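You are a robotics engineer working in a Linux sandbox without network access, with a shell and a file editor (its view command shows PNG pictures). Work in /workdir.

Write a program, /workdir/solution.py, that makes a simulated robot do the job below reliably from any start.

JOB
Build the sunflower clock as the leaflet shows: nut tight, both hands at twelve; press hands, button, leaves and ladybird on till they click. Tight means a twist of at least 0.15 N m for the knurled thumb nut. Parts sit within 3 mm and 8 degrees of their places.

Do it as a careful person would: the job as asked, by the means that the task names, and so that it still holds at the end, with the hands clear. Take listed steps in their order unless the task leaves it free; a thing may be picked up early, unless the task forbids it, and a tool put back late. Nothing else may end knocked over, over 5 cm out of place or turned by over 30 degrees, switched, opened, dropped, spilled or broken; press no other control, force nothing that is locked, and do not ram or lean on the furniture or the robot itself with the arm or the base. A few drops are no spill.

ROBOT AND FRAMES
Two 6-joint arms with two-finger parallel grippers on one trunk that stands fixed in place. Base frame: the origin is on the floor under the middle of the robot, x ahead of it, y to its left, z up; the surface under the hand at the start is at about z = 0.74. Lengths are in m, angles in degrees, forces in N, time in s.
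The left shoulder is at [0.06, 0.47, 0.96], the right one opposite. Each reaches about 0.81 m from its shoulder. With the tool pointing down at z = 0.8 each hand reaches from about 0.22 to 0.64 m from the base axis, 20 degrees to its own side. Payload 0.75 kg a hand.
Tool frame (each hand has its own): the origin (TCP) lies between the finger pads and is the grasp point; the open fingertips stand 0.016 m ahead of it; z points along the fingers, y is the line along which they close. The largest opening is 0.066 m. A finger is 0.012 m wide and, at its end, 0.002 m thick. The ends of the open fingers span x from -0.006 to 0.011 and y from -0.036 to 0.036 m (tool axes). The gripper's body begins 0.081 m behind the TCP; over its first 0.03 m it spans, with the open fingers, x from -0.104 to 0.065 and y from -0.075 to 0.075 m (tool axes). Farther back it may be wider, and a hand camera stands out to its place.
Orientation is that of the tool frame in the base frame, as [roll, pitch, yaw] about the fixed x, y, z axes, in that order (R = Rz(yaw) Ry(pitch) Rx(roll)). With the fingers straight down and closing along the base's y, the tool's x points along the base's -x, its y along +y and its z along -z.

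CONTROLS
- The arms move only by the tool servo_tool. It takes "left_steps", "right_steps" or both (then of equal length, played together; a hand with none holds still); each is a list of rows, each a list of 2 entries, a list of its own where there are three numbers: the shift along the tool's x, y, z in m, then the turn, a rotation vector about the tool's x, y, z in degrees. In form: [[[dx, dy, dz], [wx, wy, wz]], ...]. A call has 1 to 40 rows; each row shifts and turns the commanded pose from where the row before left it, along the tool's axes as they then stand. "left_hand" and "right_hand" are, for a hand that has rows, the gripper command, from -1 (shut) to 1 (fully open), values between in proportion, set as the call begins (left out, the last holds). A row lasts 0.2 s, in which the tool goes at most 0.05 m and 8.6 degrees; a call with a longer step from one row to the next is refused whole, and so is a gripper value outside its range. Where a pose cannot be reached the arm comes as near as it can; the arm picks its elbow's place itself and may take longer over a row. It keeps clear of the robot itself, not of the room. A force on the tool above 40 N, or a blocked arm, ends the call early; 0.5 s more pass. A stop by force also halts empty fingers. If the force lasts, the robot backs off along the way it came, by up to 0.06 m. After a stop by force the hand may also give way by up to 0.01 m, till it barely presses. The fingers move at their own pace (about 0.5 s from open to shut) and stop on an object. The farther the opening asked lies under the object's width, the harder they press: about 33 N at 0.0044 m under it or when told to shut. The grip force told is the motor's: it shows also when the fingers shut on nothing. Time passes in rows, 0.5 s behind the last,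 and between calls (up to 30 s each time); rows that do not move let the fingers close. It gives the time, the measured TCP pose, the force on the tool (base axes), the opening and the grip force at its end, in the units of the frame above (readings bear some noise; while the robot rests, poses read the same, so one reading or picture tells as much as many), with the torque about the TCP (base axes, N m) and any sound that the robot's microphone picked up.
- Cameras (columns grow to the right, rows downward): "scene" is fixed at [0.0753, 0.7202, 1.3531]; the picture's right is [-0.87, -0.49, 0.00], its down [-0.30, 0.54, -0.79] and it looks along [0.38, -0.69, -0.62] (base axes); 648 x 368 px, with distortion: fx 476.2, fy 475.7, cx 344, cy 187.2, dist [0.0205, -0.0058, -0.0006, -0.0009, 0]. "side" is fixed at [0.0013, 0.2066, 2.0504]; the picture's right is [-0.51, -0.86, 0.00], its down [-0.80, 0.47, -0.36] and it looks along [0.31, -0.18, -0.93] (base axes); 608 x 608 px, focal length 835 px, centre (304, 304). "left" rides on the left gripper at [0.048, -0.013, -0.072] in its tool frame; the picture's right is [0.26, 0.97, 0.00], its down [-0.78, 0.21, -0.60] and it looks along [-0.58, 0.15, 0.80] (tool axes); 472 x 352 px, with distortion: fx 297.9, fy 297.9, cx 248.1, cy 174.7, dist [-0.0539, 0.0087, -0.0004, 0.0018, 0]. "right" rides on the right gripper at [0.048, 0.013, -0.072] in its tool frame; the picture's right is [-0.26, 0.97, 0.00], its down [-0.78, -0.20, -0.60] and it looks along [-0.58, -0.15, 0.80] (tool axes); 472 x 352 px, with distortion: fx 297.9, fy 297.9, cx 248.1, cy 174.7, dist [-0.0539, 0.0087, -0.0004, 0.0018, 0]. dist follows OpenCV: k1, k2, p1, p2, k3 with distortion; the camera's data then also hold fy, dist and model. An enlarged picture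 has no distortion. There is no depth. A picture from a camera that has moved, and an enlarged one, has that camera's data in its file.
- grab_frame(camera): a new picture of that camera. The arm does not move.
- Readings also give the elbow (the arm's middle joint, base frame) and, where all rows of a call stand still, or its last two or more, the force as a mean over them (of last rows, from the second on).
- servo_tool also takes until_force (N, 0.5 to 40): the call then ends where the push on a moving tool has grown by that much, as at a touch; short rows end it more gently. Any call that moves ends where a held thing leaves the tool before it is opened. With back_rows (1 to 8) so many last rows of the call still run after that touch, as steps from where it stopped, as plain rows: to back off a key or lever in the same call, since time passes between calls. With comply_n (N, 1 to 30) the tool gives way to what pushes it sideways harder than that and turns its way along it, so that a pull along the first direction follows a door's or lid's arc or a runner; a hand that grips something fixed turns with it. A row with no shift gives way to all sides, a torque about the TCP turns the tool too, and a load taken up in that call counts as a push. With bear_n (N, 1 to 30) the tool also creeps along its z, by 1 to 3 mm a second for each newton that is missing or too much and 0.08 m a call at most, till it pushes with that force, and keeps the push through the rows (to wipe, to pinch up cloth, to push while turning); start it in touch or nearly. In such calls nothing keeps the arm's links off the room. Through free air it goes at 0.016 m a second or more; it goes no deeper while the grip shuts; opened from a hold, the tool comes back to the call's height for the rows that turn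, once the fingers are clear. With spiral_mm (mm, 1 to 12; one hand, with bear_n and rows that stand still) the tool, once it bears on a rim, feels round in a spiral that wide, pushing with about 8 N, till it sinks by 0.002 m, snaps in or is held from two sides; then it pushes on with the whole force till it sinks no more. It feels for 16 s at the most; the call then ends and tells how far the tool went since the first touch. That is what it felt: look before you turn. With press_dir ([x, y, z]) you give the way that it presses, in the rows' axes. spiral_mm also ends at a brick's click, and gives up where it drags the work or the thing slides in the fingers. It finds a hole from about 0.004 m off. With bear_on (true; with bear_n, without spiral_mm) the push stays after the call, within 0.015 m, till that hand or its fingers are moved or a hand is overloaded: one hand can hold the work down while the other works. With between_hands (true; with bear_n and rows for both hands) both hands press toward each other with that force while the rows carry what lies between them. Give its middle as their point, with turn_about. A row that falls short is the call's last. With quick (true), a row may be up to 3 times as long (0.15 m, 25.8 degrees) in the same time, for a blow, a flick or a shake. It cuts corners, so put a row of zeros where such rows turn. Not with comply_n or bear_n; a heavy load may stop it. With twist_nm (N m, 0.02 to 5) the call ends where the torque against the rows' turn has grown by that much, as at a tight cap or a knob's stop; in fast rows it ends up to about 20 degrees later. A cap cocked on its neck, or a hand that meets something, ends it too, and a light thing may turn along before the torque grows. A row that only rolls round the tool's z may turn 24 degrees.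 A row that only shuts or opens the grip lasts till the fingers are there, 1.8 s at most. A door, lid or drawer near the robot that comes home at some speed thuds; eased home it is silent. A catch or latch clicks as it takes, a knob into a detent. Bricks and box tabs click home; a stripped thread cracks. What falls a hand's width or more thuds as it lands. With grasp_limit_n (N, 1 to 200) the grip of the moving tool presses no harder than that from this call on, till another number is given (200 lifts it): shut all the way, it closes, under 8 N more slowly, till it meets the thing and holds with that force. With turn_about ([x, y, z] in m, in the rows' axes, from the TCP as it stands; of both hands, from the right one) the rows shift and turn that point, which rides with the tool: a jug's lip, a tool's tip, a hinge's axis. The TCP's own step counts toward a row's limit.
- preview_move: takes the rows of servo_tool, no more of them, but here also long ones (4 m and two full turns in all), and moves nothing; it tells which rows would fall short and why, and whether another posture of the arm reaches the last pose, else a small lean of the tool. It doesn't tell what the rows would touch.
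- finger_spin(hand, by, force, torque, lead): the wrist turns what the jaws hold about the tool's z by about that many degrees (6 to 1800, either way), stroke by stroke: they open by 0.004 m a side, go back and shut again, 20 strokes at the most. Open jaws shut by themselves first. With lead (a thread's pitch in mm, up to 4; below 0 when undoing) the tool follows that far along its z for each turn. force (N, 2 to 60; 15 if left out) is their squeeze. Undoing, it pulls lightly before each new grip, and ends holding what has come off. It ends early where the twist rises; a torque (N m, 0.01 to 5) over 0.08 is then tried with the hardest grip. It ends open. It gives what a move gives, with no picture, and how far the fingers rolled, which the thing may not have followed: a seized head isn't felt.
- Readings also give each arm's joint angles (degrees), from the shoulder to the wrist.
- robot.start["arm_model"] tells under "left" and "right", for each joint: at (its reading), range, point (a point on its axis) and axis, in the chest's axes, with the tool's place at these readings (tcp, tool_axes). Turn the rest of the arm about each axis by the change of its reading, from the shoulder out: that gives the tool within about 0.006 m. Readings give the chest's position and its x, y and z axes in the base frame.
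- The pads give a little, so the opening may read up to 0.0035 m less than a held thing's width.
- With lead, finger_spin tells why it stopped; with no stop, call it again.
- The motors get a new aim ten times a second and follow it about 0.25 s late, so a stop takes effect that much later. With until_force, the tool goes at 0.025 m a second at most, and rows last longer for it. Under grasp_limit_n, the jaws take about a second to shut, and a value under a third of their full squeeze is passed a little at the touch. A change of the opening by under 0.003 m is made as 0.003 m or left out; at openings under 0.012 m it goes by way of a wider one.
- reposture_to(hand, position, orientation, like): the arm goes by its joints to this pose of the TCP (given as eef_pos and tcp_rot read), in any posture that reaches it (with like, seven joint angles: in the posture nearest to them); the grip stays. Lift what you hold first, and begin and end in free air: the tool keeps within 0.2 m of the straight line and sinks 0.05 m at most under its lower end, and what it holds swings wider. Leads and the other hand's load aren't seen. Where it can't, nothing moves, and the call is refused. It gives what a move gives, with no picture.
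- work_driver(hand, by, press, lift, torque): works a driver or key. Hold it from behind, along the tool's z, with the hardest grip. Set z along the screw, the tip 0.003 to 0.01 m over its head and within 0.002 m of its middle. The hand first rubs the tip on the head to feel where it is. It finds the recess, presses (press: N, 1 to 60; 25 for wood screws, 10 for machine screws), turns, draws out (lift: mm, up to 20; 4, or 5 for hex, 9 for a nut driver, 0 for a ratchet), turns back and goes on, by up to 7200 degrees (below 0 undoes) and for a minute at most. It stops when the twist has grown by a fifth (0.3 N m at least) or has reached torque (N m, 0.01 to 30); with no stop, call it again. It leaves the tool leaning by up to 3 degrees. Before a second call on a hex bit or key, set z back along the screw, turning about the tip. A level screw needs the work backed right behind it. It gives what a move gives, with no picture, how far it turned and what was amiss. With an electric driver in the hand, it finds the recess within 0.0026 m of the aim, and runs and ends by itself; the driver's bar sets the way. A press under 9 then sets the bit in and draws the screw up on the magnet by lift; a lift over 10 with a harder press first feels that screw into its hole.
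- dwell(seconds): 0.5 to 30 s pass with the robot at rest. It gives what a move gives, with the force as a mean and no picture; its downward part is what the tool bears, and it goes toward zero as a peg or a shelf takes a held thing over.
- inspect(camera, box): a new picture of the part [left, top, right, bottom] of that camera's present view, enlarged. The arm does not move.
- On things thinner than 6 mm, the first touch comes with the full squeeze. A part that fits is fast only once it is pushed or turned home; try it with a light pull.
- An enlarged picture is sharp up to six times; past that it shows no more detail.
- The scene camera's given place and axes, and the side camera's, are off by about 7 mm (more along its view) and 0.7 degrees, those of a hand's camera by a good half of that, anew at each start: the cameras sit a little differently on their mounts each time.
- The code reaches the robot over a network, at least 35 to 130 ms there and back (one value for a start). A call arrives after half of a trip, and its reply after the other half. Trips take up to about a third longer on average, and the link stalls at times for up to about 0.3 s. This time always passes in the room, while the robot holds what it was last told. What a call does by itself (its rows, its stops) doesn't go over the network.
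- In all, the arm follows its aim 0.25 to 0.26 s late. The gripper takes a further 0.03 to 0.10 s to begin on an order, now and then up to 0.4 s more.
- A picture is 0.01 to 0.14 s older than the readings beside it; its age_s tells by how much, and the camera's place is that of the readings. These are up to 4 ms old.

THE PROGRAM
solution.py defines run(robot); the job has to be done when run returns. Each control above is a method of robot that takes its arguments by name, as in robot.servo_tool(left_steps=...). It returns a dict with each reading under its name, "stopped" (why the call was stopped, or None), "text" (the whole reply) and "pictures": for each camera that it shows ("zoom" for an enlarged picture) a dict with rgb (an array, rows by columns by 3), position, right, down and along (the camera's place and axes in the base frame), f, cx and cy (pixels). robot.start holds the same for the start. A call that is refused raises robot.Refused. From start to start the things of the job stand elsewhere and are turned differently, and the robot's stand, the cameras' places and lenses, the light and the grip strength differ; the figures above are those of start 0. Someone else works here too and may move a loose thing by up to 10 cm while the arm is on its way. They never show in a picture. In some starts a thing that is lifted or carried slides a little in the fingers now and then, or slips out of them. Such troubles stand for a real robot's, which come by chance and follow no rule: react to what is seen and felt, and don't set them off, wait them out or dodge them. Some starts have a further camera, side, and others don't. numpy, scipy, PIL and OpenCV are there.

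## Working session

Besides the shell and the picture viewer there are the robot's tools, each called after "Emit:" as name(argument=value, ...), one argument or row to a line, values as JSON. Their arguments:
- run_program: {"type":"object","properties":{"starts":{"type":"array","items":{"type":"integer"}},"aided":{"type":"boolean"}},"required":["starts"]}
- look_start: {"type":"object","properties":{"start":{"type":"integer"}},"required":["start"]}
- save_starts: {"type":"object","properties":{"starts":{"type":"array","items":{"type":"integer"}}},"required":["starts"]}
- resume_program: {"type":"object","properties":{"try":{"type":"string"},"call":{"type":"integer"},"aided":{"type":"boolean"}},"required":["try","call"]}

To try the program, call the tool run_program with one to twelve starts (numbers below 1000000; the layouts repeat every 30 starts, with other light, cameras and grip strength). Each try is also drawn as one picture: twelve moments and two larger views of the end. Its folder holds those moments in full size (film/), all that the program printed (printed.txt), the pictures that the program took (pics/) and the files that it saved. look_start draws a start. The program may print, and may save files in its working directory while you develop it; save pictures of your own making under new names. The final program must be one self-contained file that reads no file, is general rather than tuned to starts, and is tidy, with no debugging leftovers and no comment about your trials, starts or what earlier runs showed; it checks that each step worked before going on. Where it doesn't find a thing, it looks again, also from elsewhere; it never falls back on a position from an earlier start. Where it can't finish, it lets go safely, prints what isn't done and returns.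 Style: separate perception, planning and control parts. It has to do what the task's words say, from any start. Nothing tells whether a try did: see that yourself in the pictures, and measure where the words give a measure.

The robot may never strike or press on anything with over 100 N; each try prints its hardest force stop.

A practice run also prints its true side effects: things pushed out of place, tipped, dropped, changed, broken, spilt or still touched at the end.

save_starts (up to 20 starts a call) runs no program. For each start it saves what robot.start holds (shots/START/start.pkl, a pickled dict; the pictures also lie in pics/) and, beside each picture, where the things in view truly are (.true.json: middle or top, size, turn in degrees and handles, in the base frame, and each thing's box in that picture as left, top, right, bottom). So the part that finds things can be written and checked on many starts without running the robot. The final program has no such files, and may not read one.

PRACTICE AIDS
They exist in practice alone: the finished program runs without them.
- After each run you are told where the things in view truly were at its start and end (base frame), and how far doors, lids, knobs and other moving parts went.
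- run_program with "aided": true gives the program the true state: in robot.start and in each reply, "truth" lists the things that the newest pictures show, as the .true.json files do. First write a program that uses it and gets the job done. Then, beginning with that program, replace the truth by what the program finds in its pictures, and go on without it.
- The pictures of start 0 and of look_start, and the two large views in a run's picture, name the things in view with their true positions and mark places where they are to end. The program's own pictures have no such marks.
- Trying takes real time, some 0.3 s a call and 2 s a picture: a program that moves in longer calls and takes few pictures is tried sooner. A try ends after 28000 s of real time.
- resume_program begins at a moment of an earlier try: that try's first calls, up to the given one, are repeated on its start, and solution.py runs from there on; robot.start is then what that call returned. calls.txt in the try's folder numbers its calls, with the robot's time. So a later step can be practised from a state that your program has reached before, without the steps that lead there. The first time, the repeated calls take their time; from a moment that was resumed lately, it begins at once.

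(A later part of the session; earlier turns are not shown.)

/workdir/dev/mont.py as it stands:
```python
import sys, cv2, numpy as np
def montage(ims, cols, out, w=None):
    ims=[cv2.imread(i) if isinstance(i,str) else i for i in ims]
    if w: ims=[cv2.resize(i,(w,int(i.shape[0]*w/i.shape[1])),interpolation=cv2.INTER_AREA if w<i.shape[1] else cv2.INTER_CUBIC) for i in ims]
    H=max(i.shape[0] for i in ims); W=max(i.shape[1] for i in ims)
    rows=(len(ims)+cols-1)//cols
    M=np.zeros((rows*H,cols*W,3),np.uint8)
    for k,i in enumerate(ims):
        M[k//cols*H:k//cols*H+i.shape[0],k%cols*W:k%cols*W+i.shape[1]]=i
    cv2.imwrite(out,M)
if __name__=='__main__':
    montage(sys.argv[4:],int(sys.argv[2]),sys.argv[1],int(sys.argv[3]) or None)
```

View /workdir/tmp/m1.png

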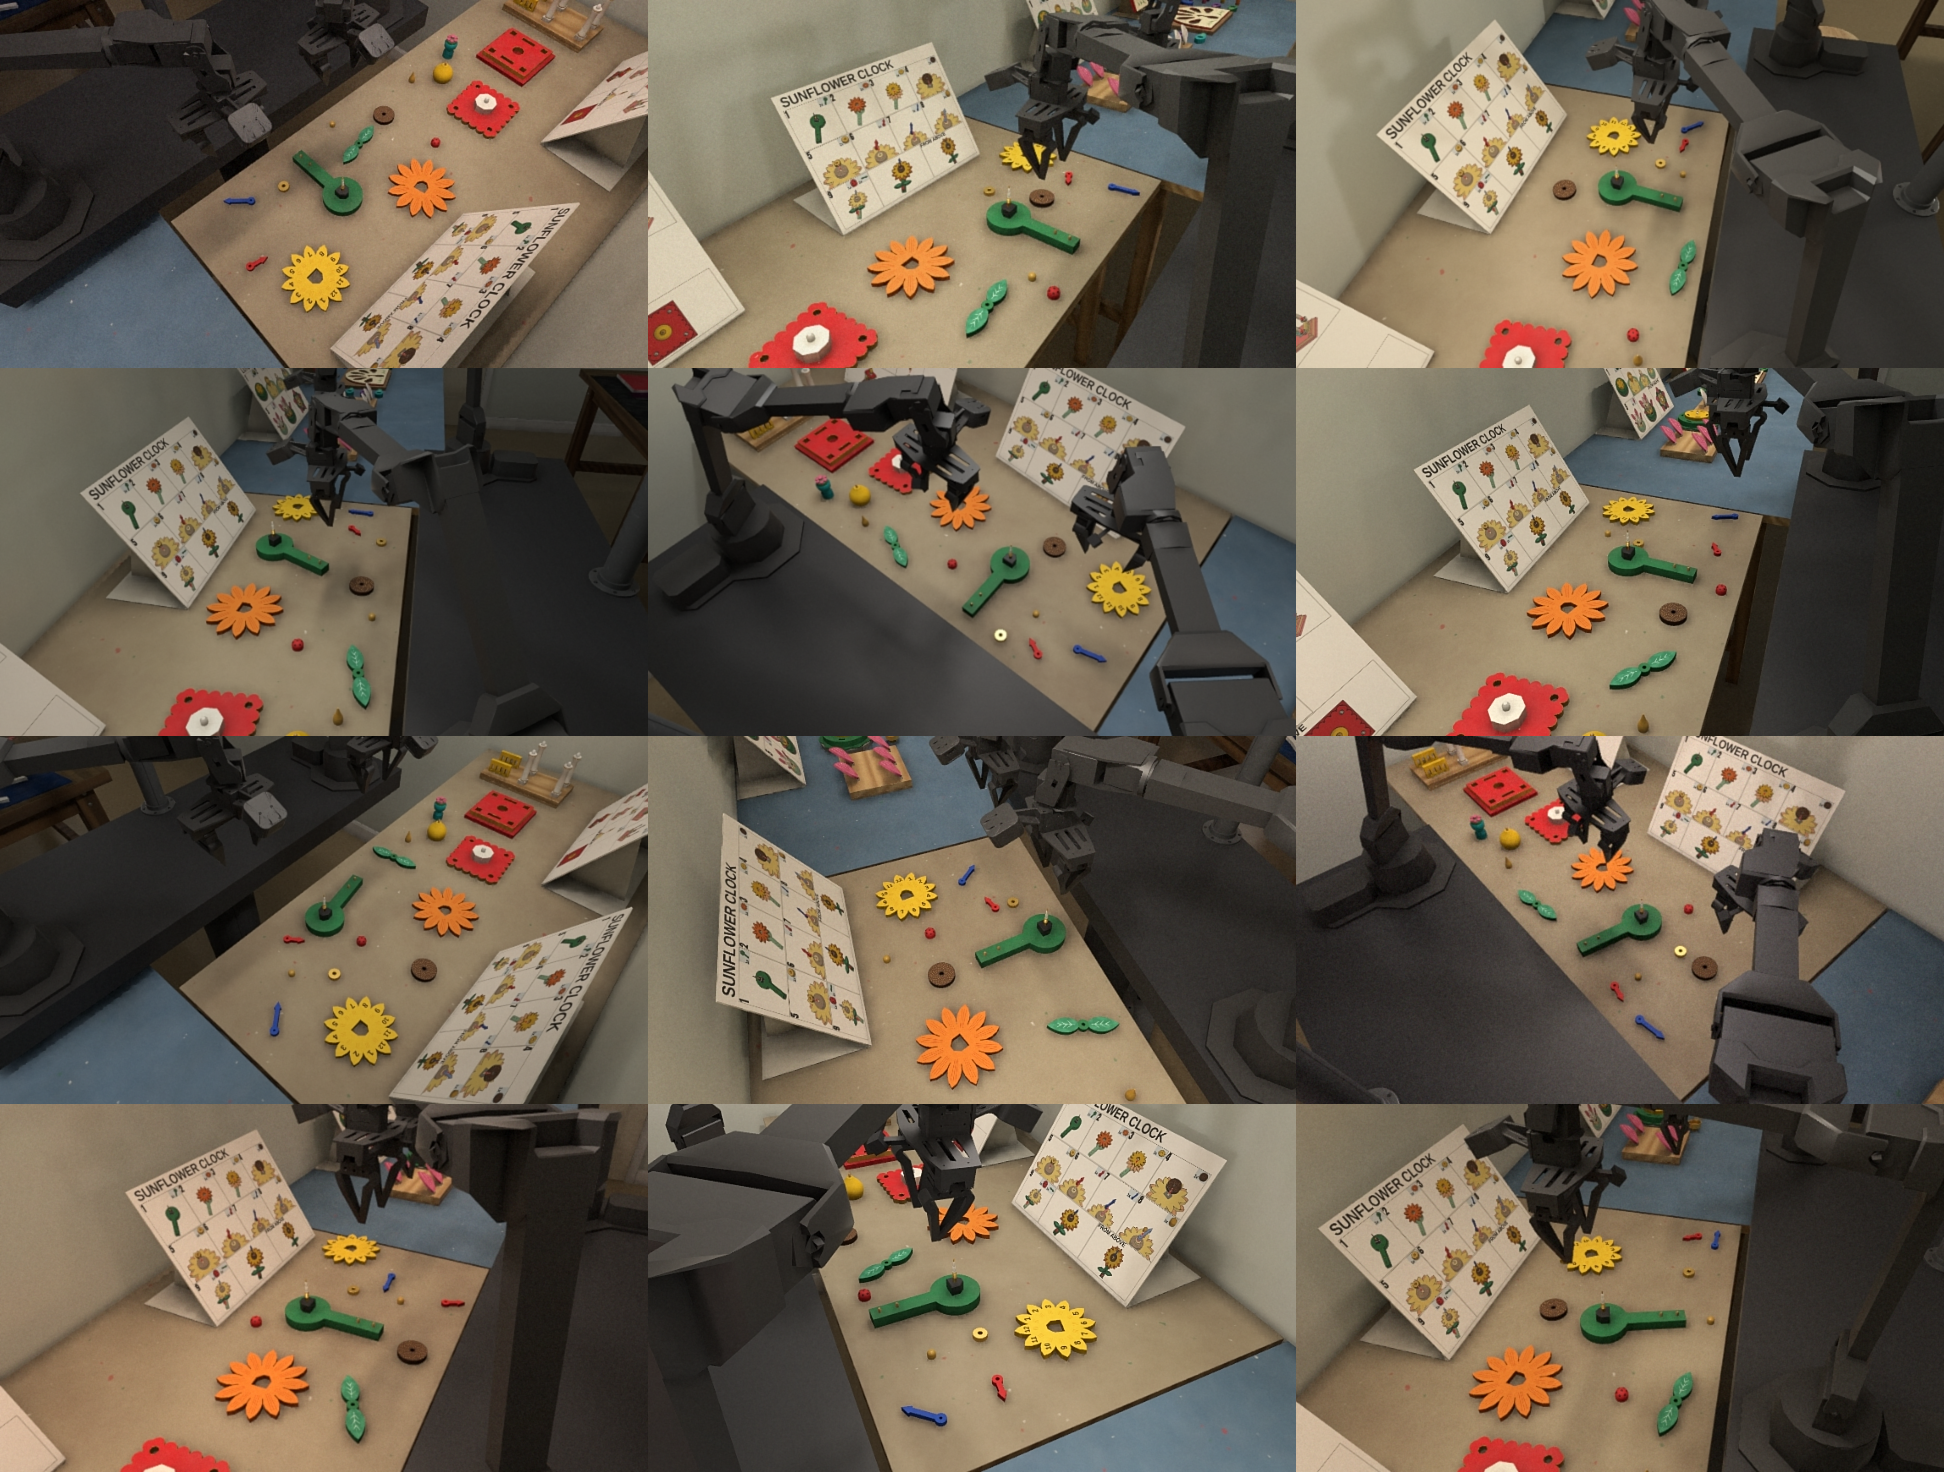

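View /workdir/tmp/m2.png

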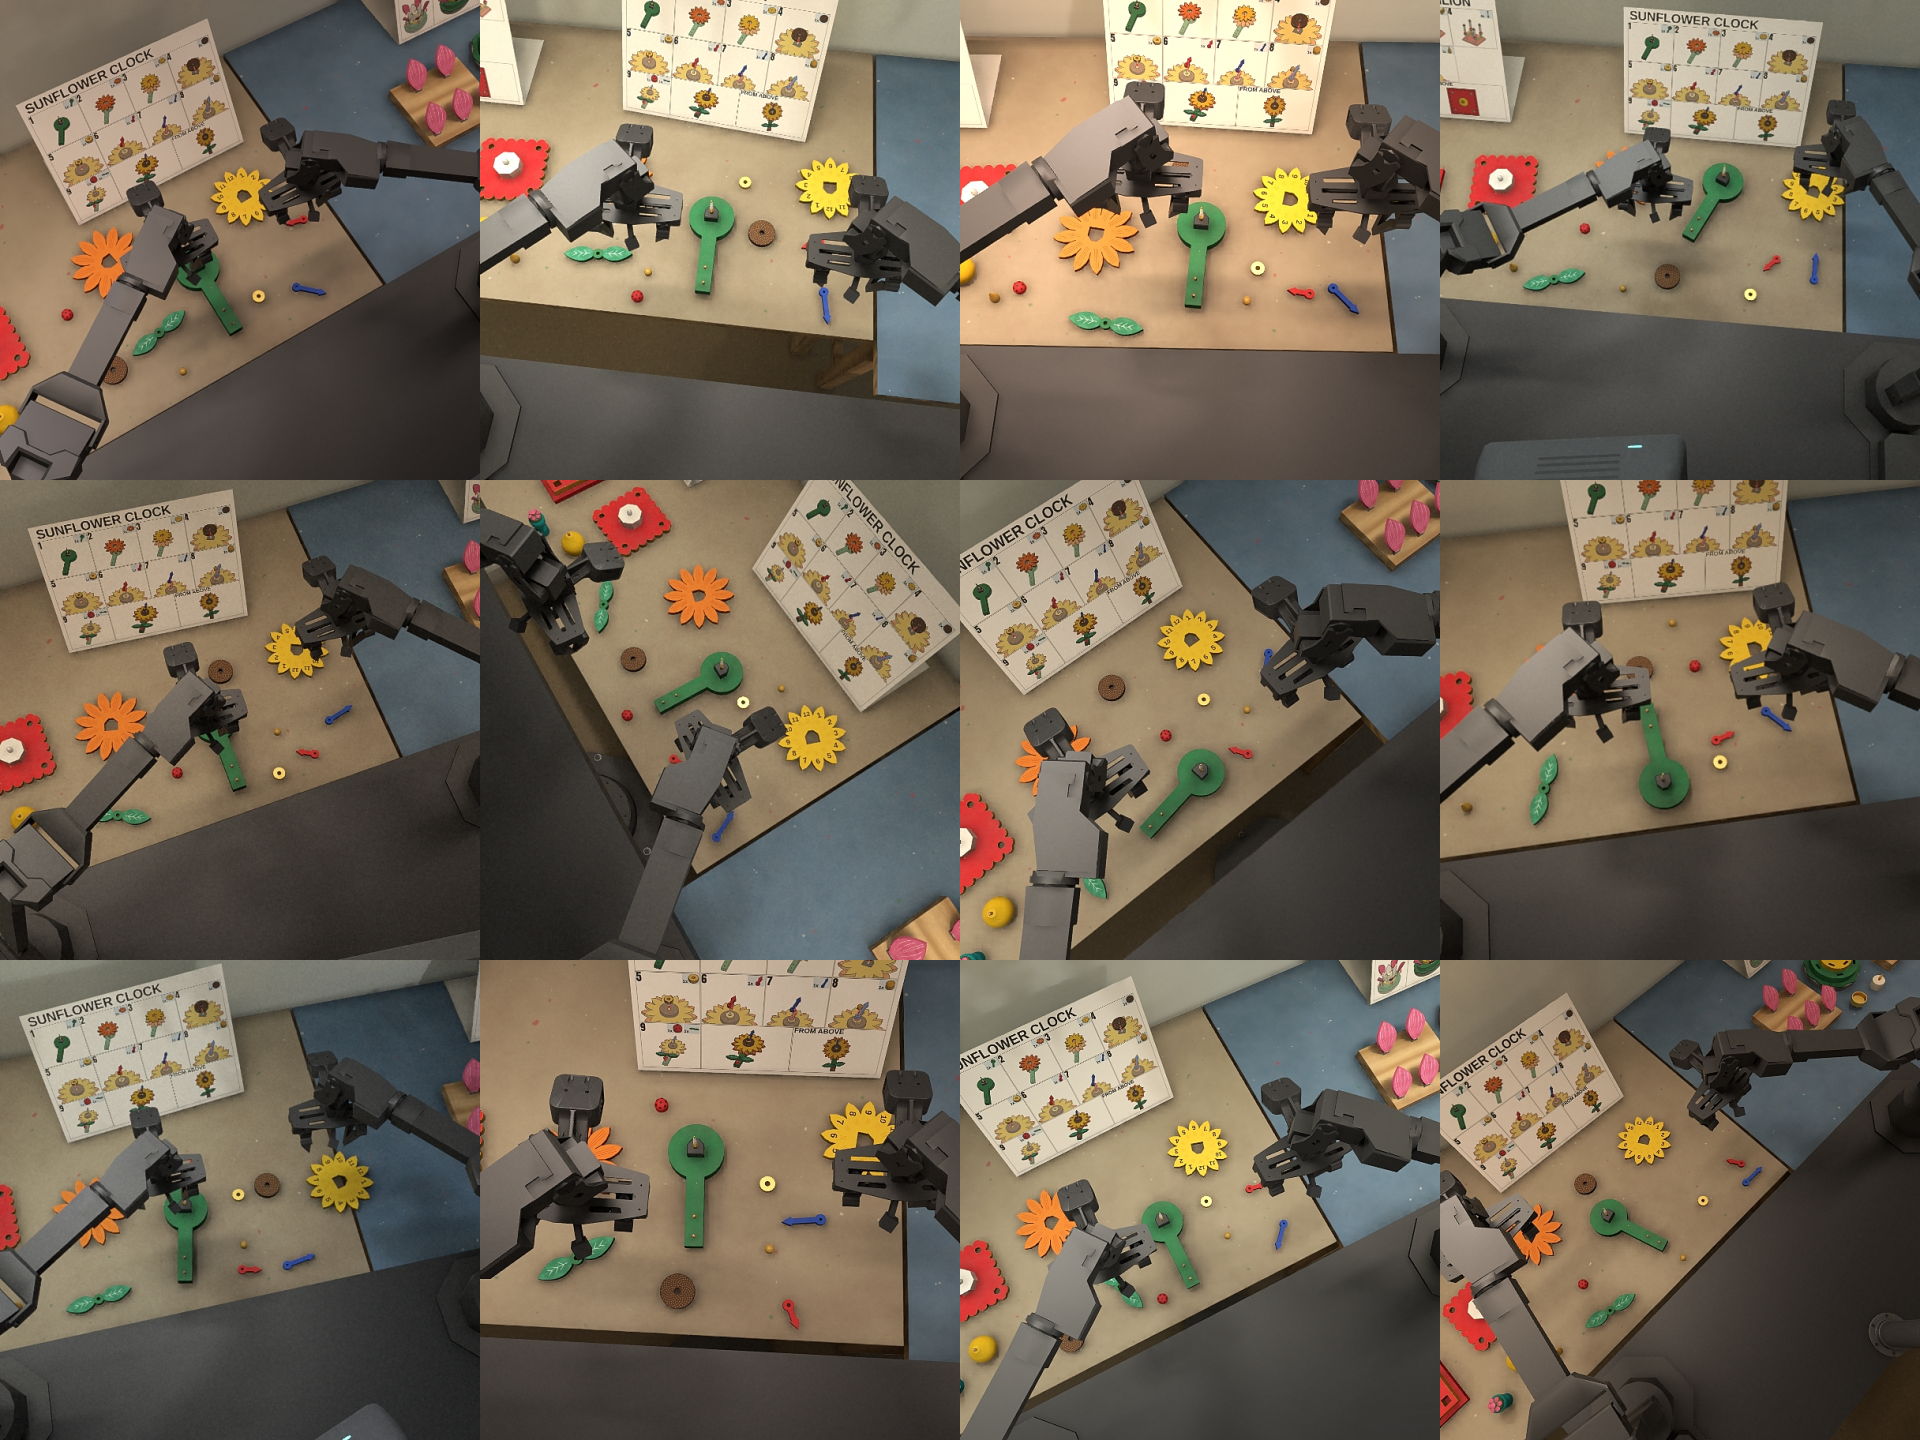

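```bash
cd /workdir; cat > solution.py <<'E'
import numpy as np, pickle
def run(robot):
    print(robot.start.get('truth'))
    r=robot.inspect(camera='side',box=[20,0,330,280]); print(r['text']); print({k:(v if k!='rgb' else v.shape) for k,v in r['pictures']['zoom'].items()})
    for box in ([30,90,130,190],[100,60,200,160],[160,40,260,140],[220,20,320,120],[60,160,160,260],[130,130,230,230],[185,100,285,200],[230,80,330,180],[85,190,185,290],[150,160,250,260],[230,115,330,215]):
        robot.inspect(camera='side',box=box)
    for box in ([335,140,445,235],[190,195,300,285],[335,100,445,160],[320,215,420,325],[410,115,470,190]):
        robot.inspect(camera='scene',box=box)
E
```

```text
(no output)
```

Emit:
run_program(
  starts=[0],
  aided=true,
)

```text
start 0: the program ran to its end; ended at 2 s after 17 calls; force stops 0; side effects: none; picture: runs/004_start0/film.png
truly, at the start (base frame, m): clock stalk middle [0.336, 0.065, 0.787], turned -93.0 degrees; large petal ring middle [0.523, 0.279, 0.745], turned -100.0 degrees; numbered petal ring middle [0.485, -0.177, 0.745], turned 172.0 degrees; seed disc middle [0.336, 0.168, 0.746], turned -102.0 degrees; knurled thumb nut middle [0.376, -0.042, 0.745], turned 170.0 degrees; short hour hand middle [0.286, -0.139, 0.745], turned 30.0 degrees; long minute hand middle [0.371, -0.207, 0.745], turned -9.0 degrees; centre button middle [0.248, -0.061, 0.747], turned 34.0 degrees; leaf pair middle [0.318, 0.29, 0.746], turned -66.0 degrees; foam ladybird middle [0.263, 0.183, 0.749], turned -142.0 degrees; spire middle [0.282, 0.435, 0.758], turned -90.0 degrees
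truly, at the end (base frame, m): clock stalk middle [0.336, 0.065, 0.787], turned -93.0 degrees; large petal ring middle [0.523, 0.279, 0.745], turned -100.0 degrees; numbered petal ring middle [0.485, -0.177, 0.745], turned 172.0 degrees; seed disc middle [0.336, 0.168, 0.746], turned -102.0 degrees; knurled thumb nut middle [0.376, -0.042, 0.745], turned 170.0 degrees; short hour hand middle [0.286, -0.139, 0.745], turned 30.0 degrees; long minute hand middle [0.371, -0.207, 0.745], turned -9.0 degrees; centre button middle [0.248, -0.061, 0.747], turned 34.0 degrees; leaf pair middle [0.318, 0.29, 0.746], turned -66.0 degrees; foam ladybird middle [0.263, 0.183, 0.749], turned -142.0 degrees; spire middle [0.282, 0.435, 0.758], turned -90.0 degrees
[{'name': 'clock stalk', 'centre': [0.336, 0.065, 0.787], 'size': [0.091, 0.205, 0.095], 'yaw': -93.0, 'tilt': 0, 'foot_top_z': [0.74, 0.835]}, {'name': 'large petal ring', 'centre': [0.523, 0.279, 0.745], 'size': [0.158, 0.158, 0.011], 'yaw': -100.0, 'tilt': 0, 'foot_top_z': [0.74, 0.751]}, {'name': 'numbered petal ring', 'centre': [0.485, -0.177, 0.745], 'size': [0.148, 0.148, 0.011], 'yaw': 172.0, 'tilt': 0, 'foot_top_z': [0.74, 0.751]}, {'name': 'seed disc', 'centre': [0.336, 0.168, 0.746], 'size': [0.056, 0.056, 0.012], 'yaw': -102.0, 'tilt': 0, 'foot_top_z': [0.74, 0.752]}, {'name': 'knurled thumb nut', 'centre': [0.376, -0.042, 0.745], 'size': [0.027, 0.027, 0.01], 'yaw': 170.0, 'tilt': 0, 'foot_top_z': [0.74, 0.75]}, {'name': 'short hour hand', 'centre': [0.286, -0.139, 0.745], 'size': [0.018, 0.05, 0.01], 'yaw': 30.0, 'tilt': 0, 'foot_top_z': [0.74, 0.749]}, {'name': 'long minute hand', 'centre': [0.371, -0.207, 0.745], 'size': [0.018, 0.073, 0.01], 'yaw': -9.0, 'tilt': 0, 'foot_top_z': [0.74, 0.749]}, {'name': 'centre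 button', 'centre': [0.248, -0.061, 0.747], 'size': [0.015, 0.015, 0.014], 'yaw': 34.0, 'tilt': 0, 'foot_top_z': [0.74, 0.753]}, {'name': 'leaf pair', 'centre': [0.318, 0.29, 0.746], 'size': [0.136, 0.043, 0.012], 'yaw': -66.0, 'tilt': 0, 'foot_top_z': [0.74, 0.752]}, {'name': 'foam ladybird', 'centre': [0.263, 0.183, 0.749], 'size': [0.023, 0.023, 0.018], 'yaw': -142.0, 'tilt': 0, 'foot_top_z': [0.74, 0.758]}, {'name': 'spire', 'centre': [0.282, 0.435, 0.758], 'size': [0.017, 0.017, 0.036], 'yaw': -90.0, 'tilt': 0, 'foot_top_z': [0.74, 0.776]}]
1.96 times; it has an f, cx and cy of its own
{'position': array([1.3000e-03, 2.0660e-01, 2.0504e+00]), 'right': array([-0.5063, -0.8623,  0.    ]), 'down': array([-0.8038,  0.4719, -0.3622]), 'along': array([ 0.3123, -0.1834, -0.9321]), 'f': 1638.1, 'cx': 557.0, 'cy': 596.2, 'age_s': 0.079, 'rgb': (608, 608, 3)}
```

```bash
cd /workdir; ls runs/004_start0 runs/004_start0/pics; cat runs/004_start0/calls.txt; cd runs/004_start0/pics; python3 /workdir/dev/mont.py /workdir/tmp/m1.png 3 0 $(ls *zoom.png | sed -n 1,6p); python3 /workdir/dev/mont.py /workdir/tmp/m2.png 3 0 $(ls *zoom.png | sed -n 7,12p);  python3 /workdir/dev/mont.py /workdir/tmp/m3.png 3 0 $(ls *zoom.png | sed -n 13,17p)
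```

```text
runs/004_start0:
calls.txt
film
film.png
pics
printed.txt
solution.py

runs/004_start0/pics:
000_left.json
000_left.png
000_right.json
000_right.png
000_scene.json
000_scene.png
000_side.json
000_side.png
001_zoom.json
001_zoom.png
002_zoom.json
002_zoom.png
003_zoom.json
003_zoom.png
004_zoom.json
004_zoom.png
005_zoom.json
005_zoom.png
006_zoom.json
006_zoom.png
007_zoom.json
007_zoom.png
008_zoom.json
008_zoom.png
009_zoom.json
009_zoom.png
010_zoom.json
010_zoom.png
011_zoom.json
011_zoom.png
012_zoom.json
012_zoom.png
013_zoom.json
013_zoom.png
014_zoom.json
014_zoom.png
015_zoom.json
015_zoom.png
016_zoom.json
016_zoom.png
017_zoom.json
017_zoom.png
1 0.1 s inspect
2 0.2 s inspect
3 0.4 s inspect
4 0.5 s inspect
5 0.6 s inspect
6 0.8 s inspect
7 0.9 s inspect
8 1.0 s inspect
9 1.2 s inspect
10 1.3 s inspect
11 1.4 s inspect
12 1.6 s inspect
13 1.7 s inspect
14 1.8 s inspect
15 1.9 s inspect
16 2.0 s inspect
17 2.2 s inspect
```

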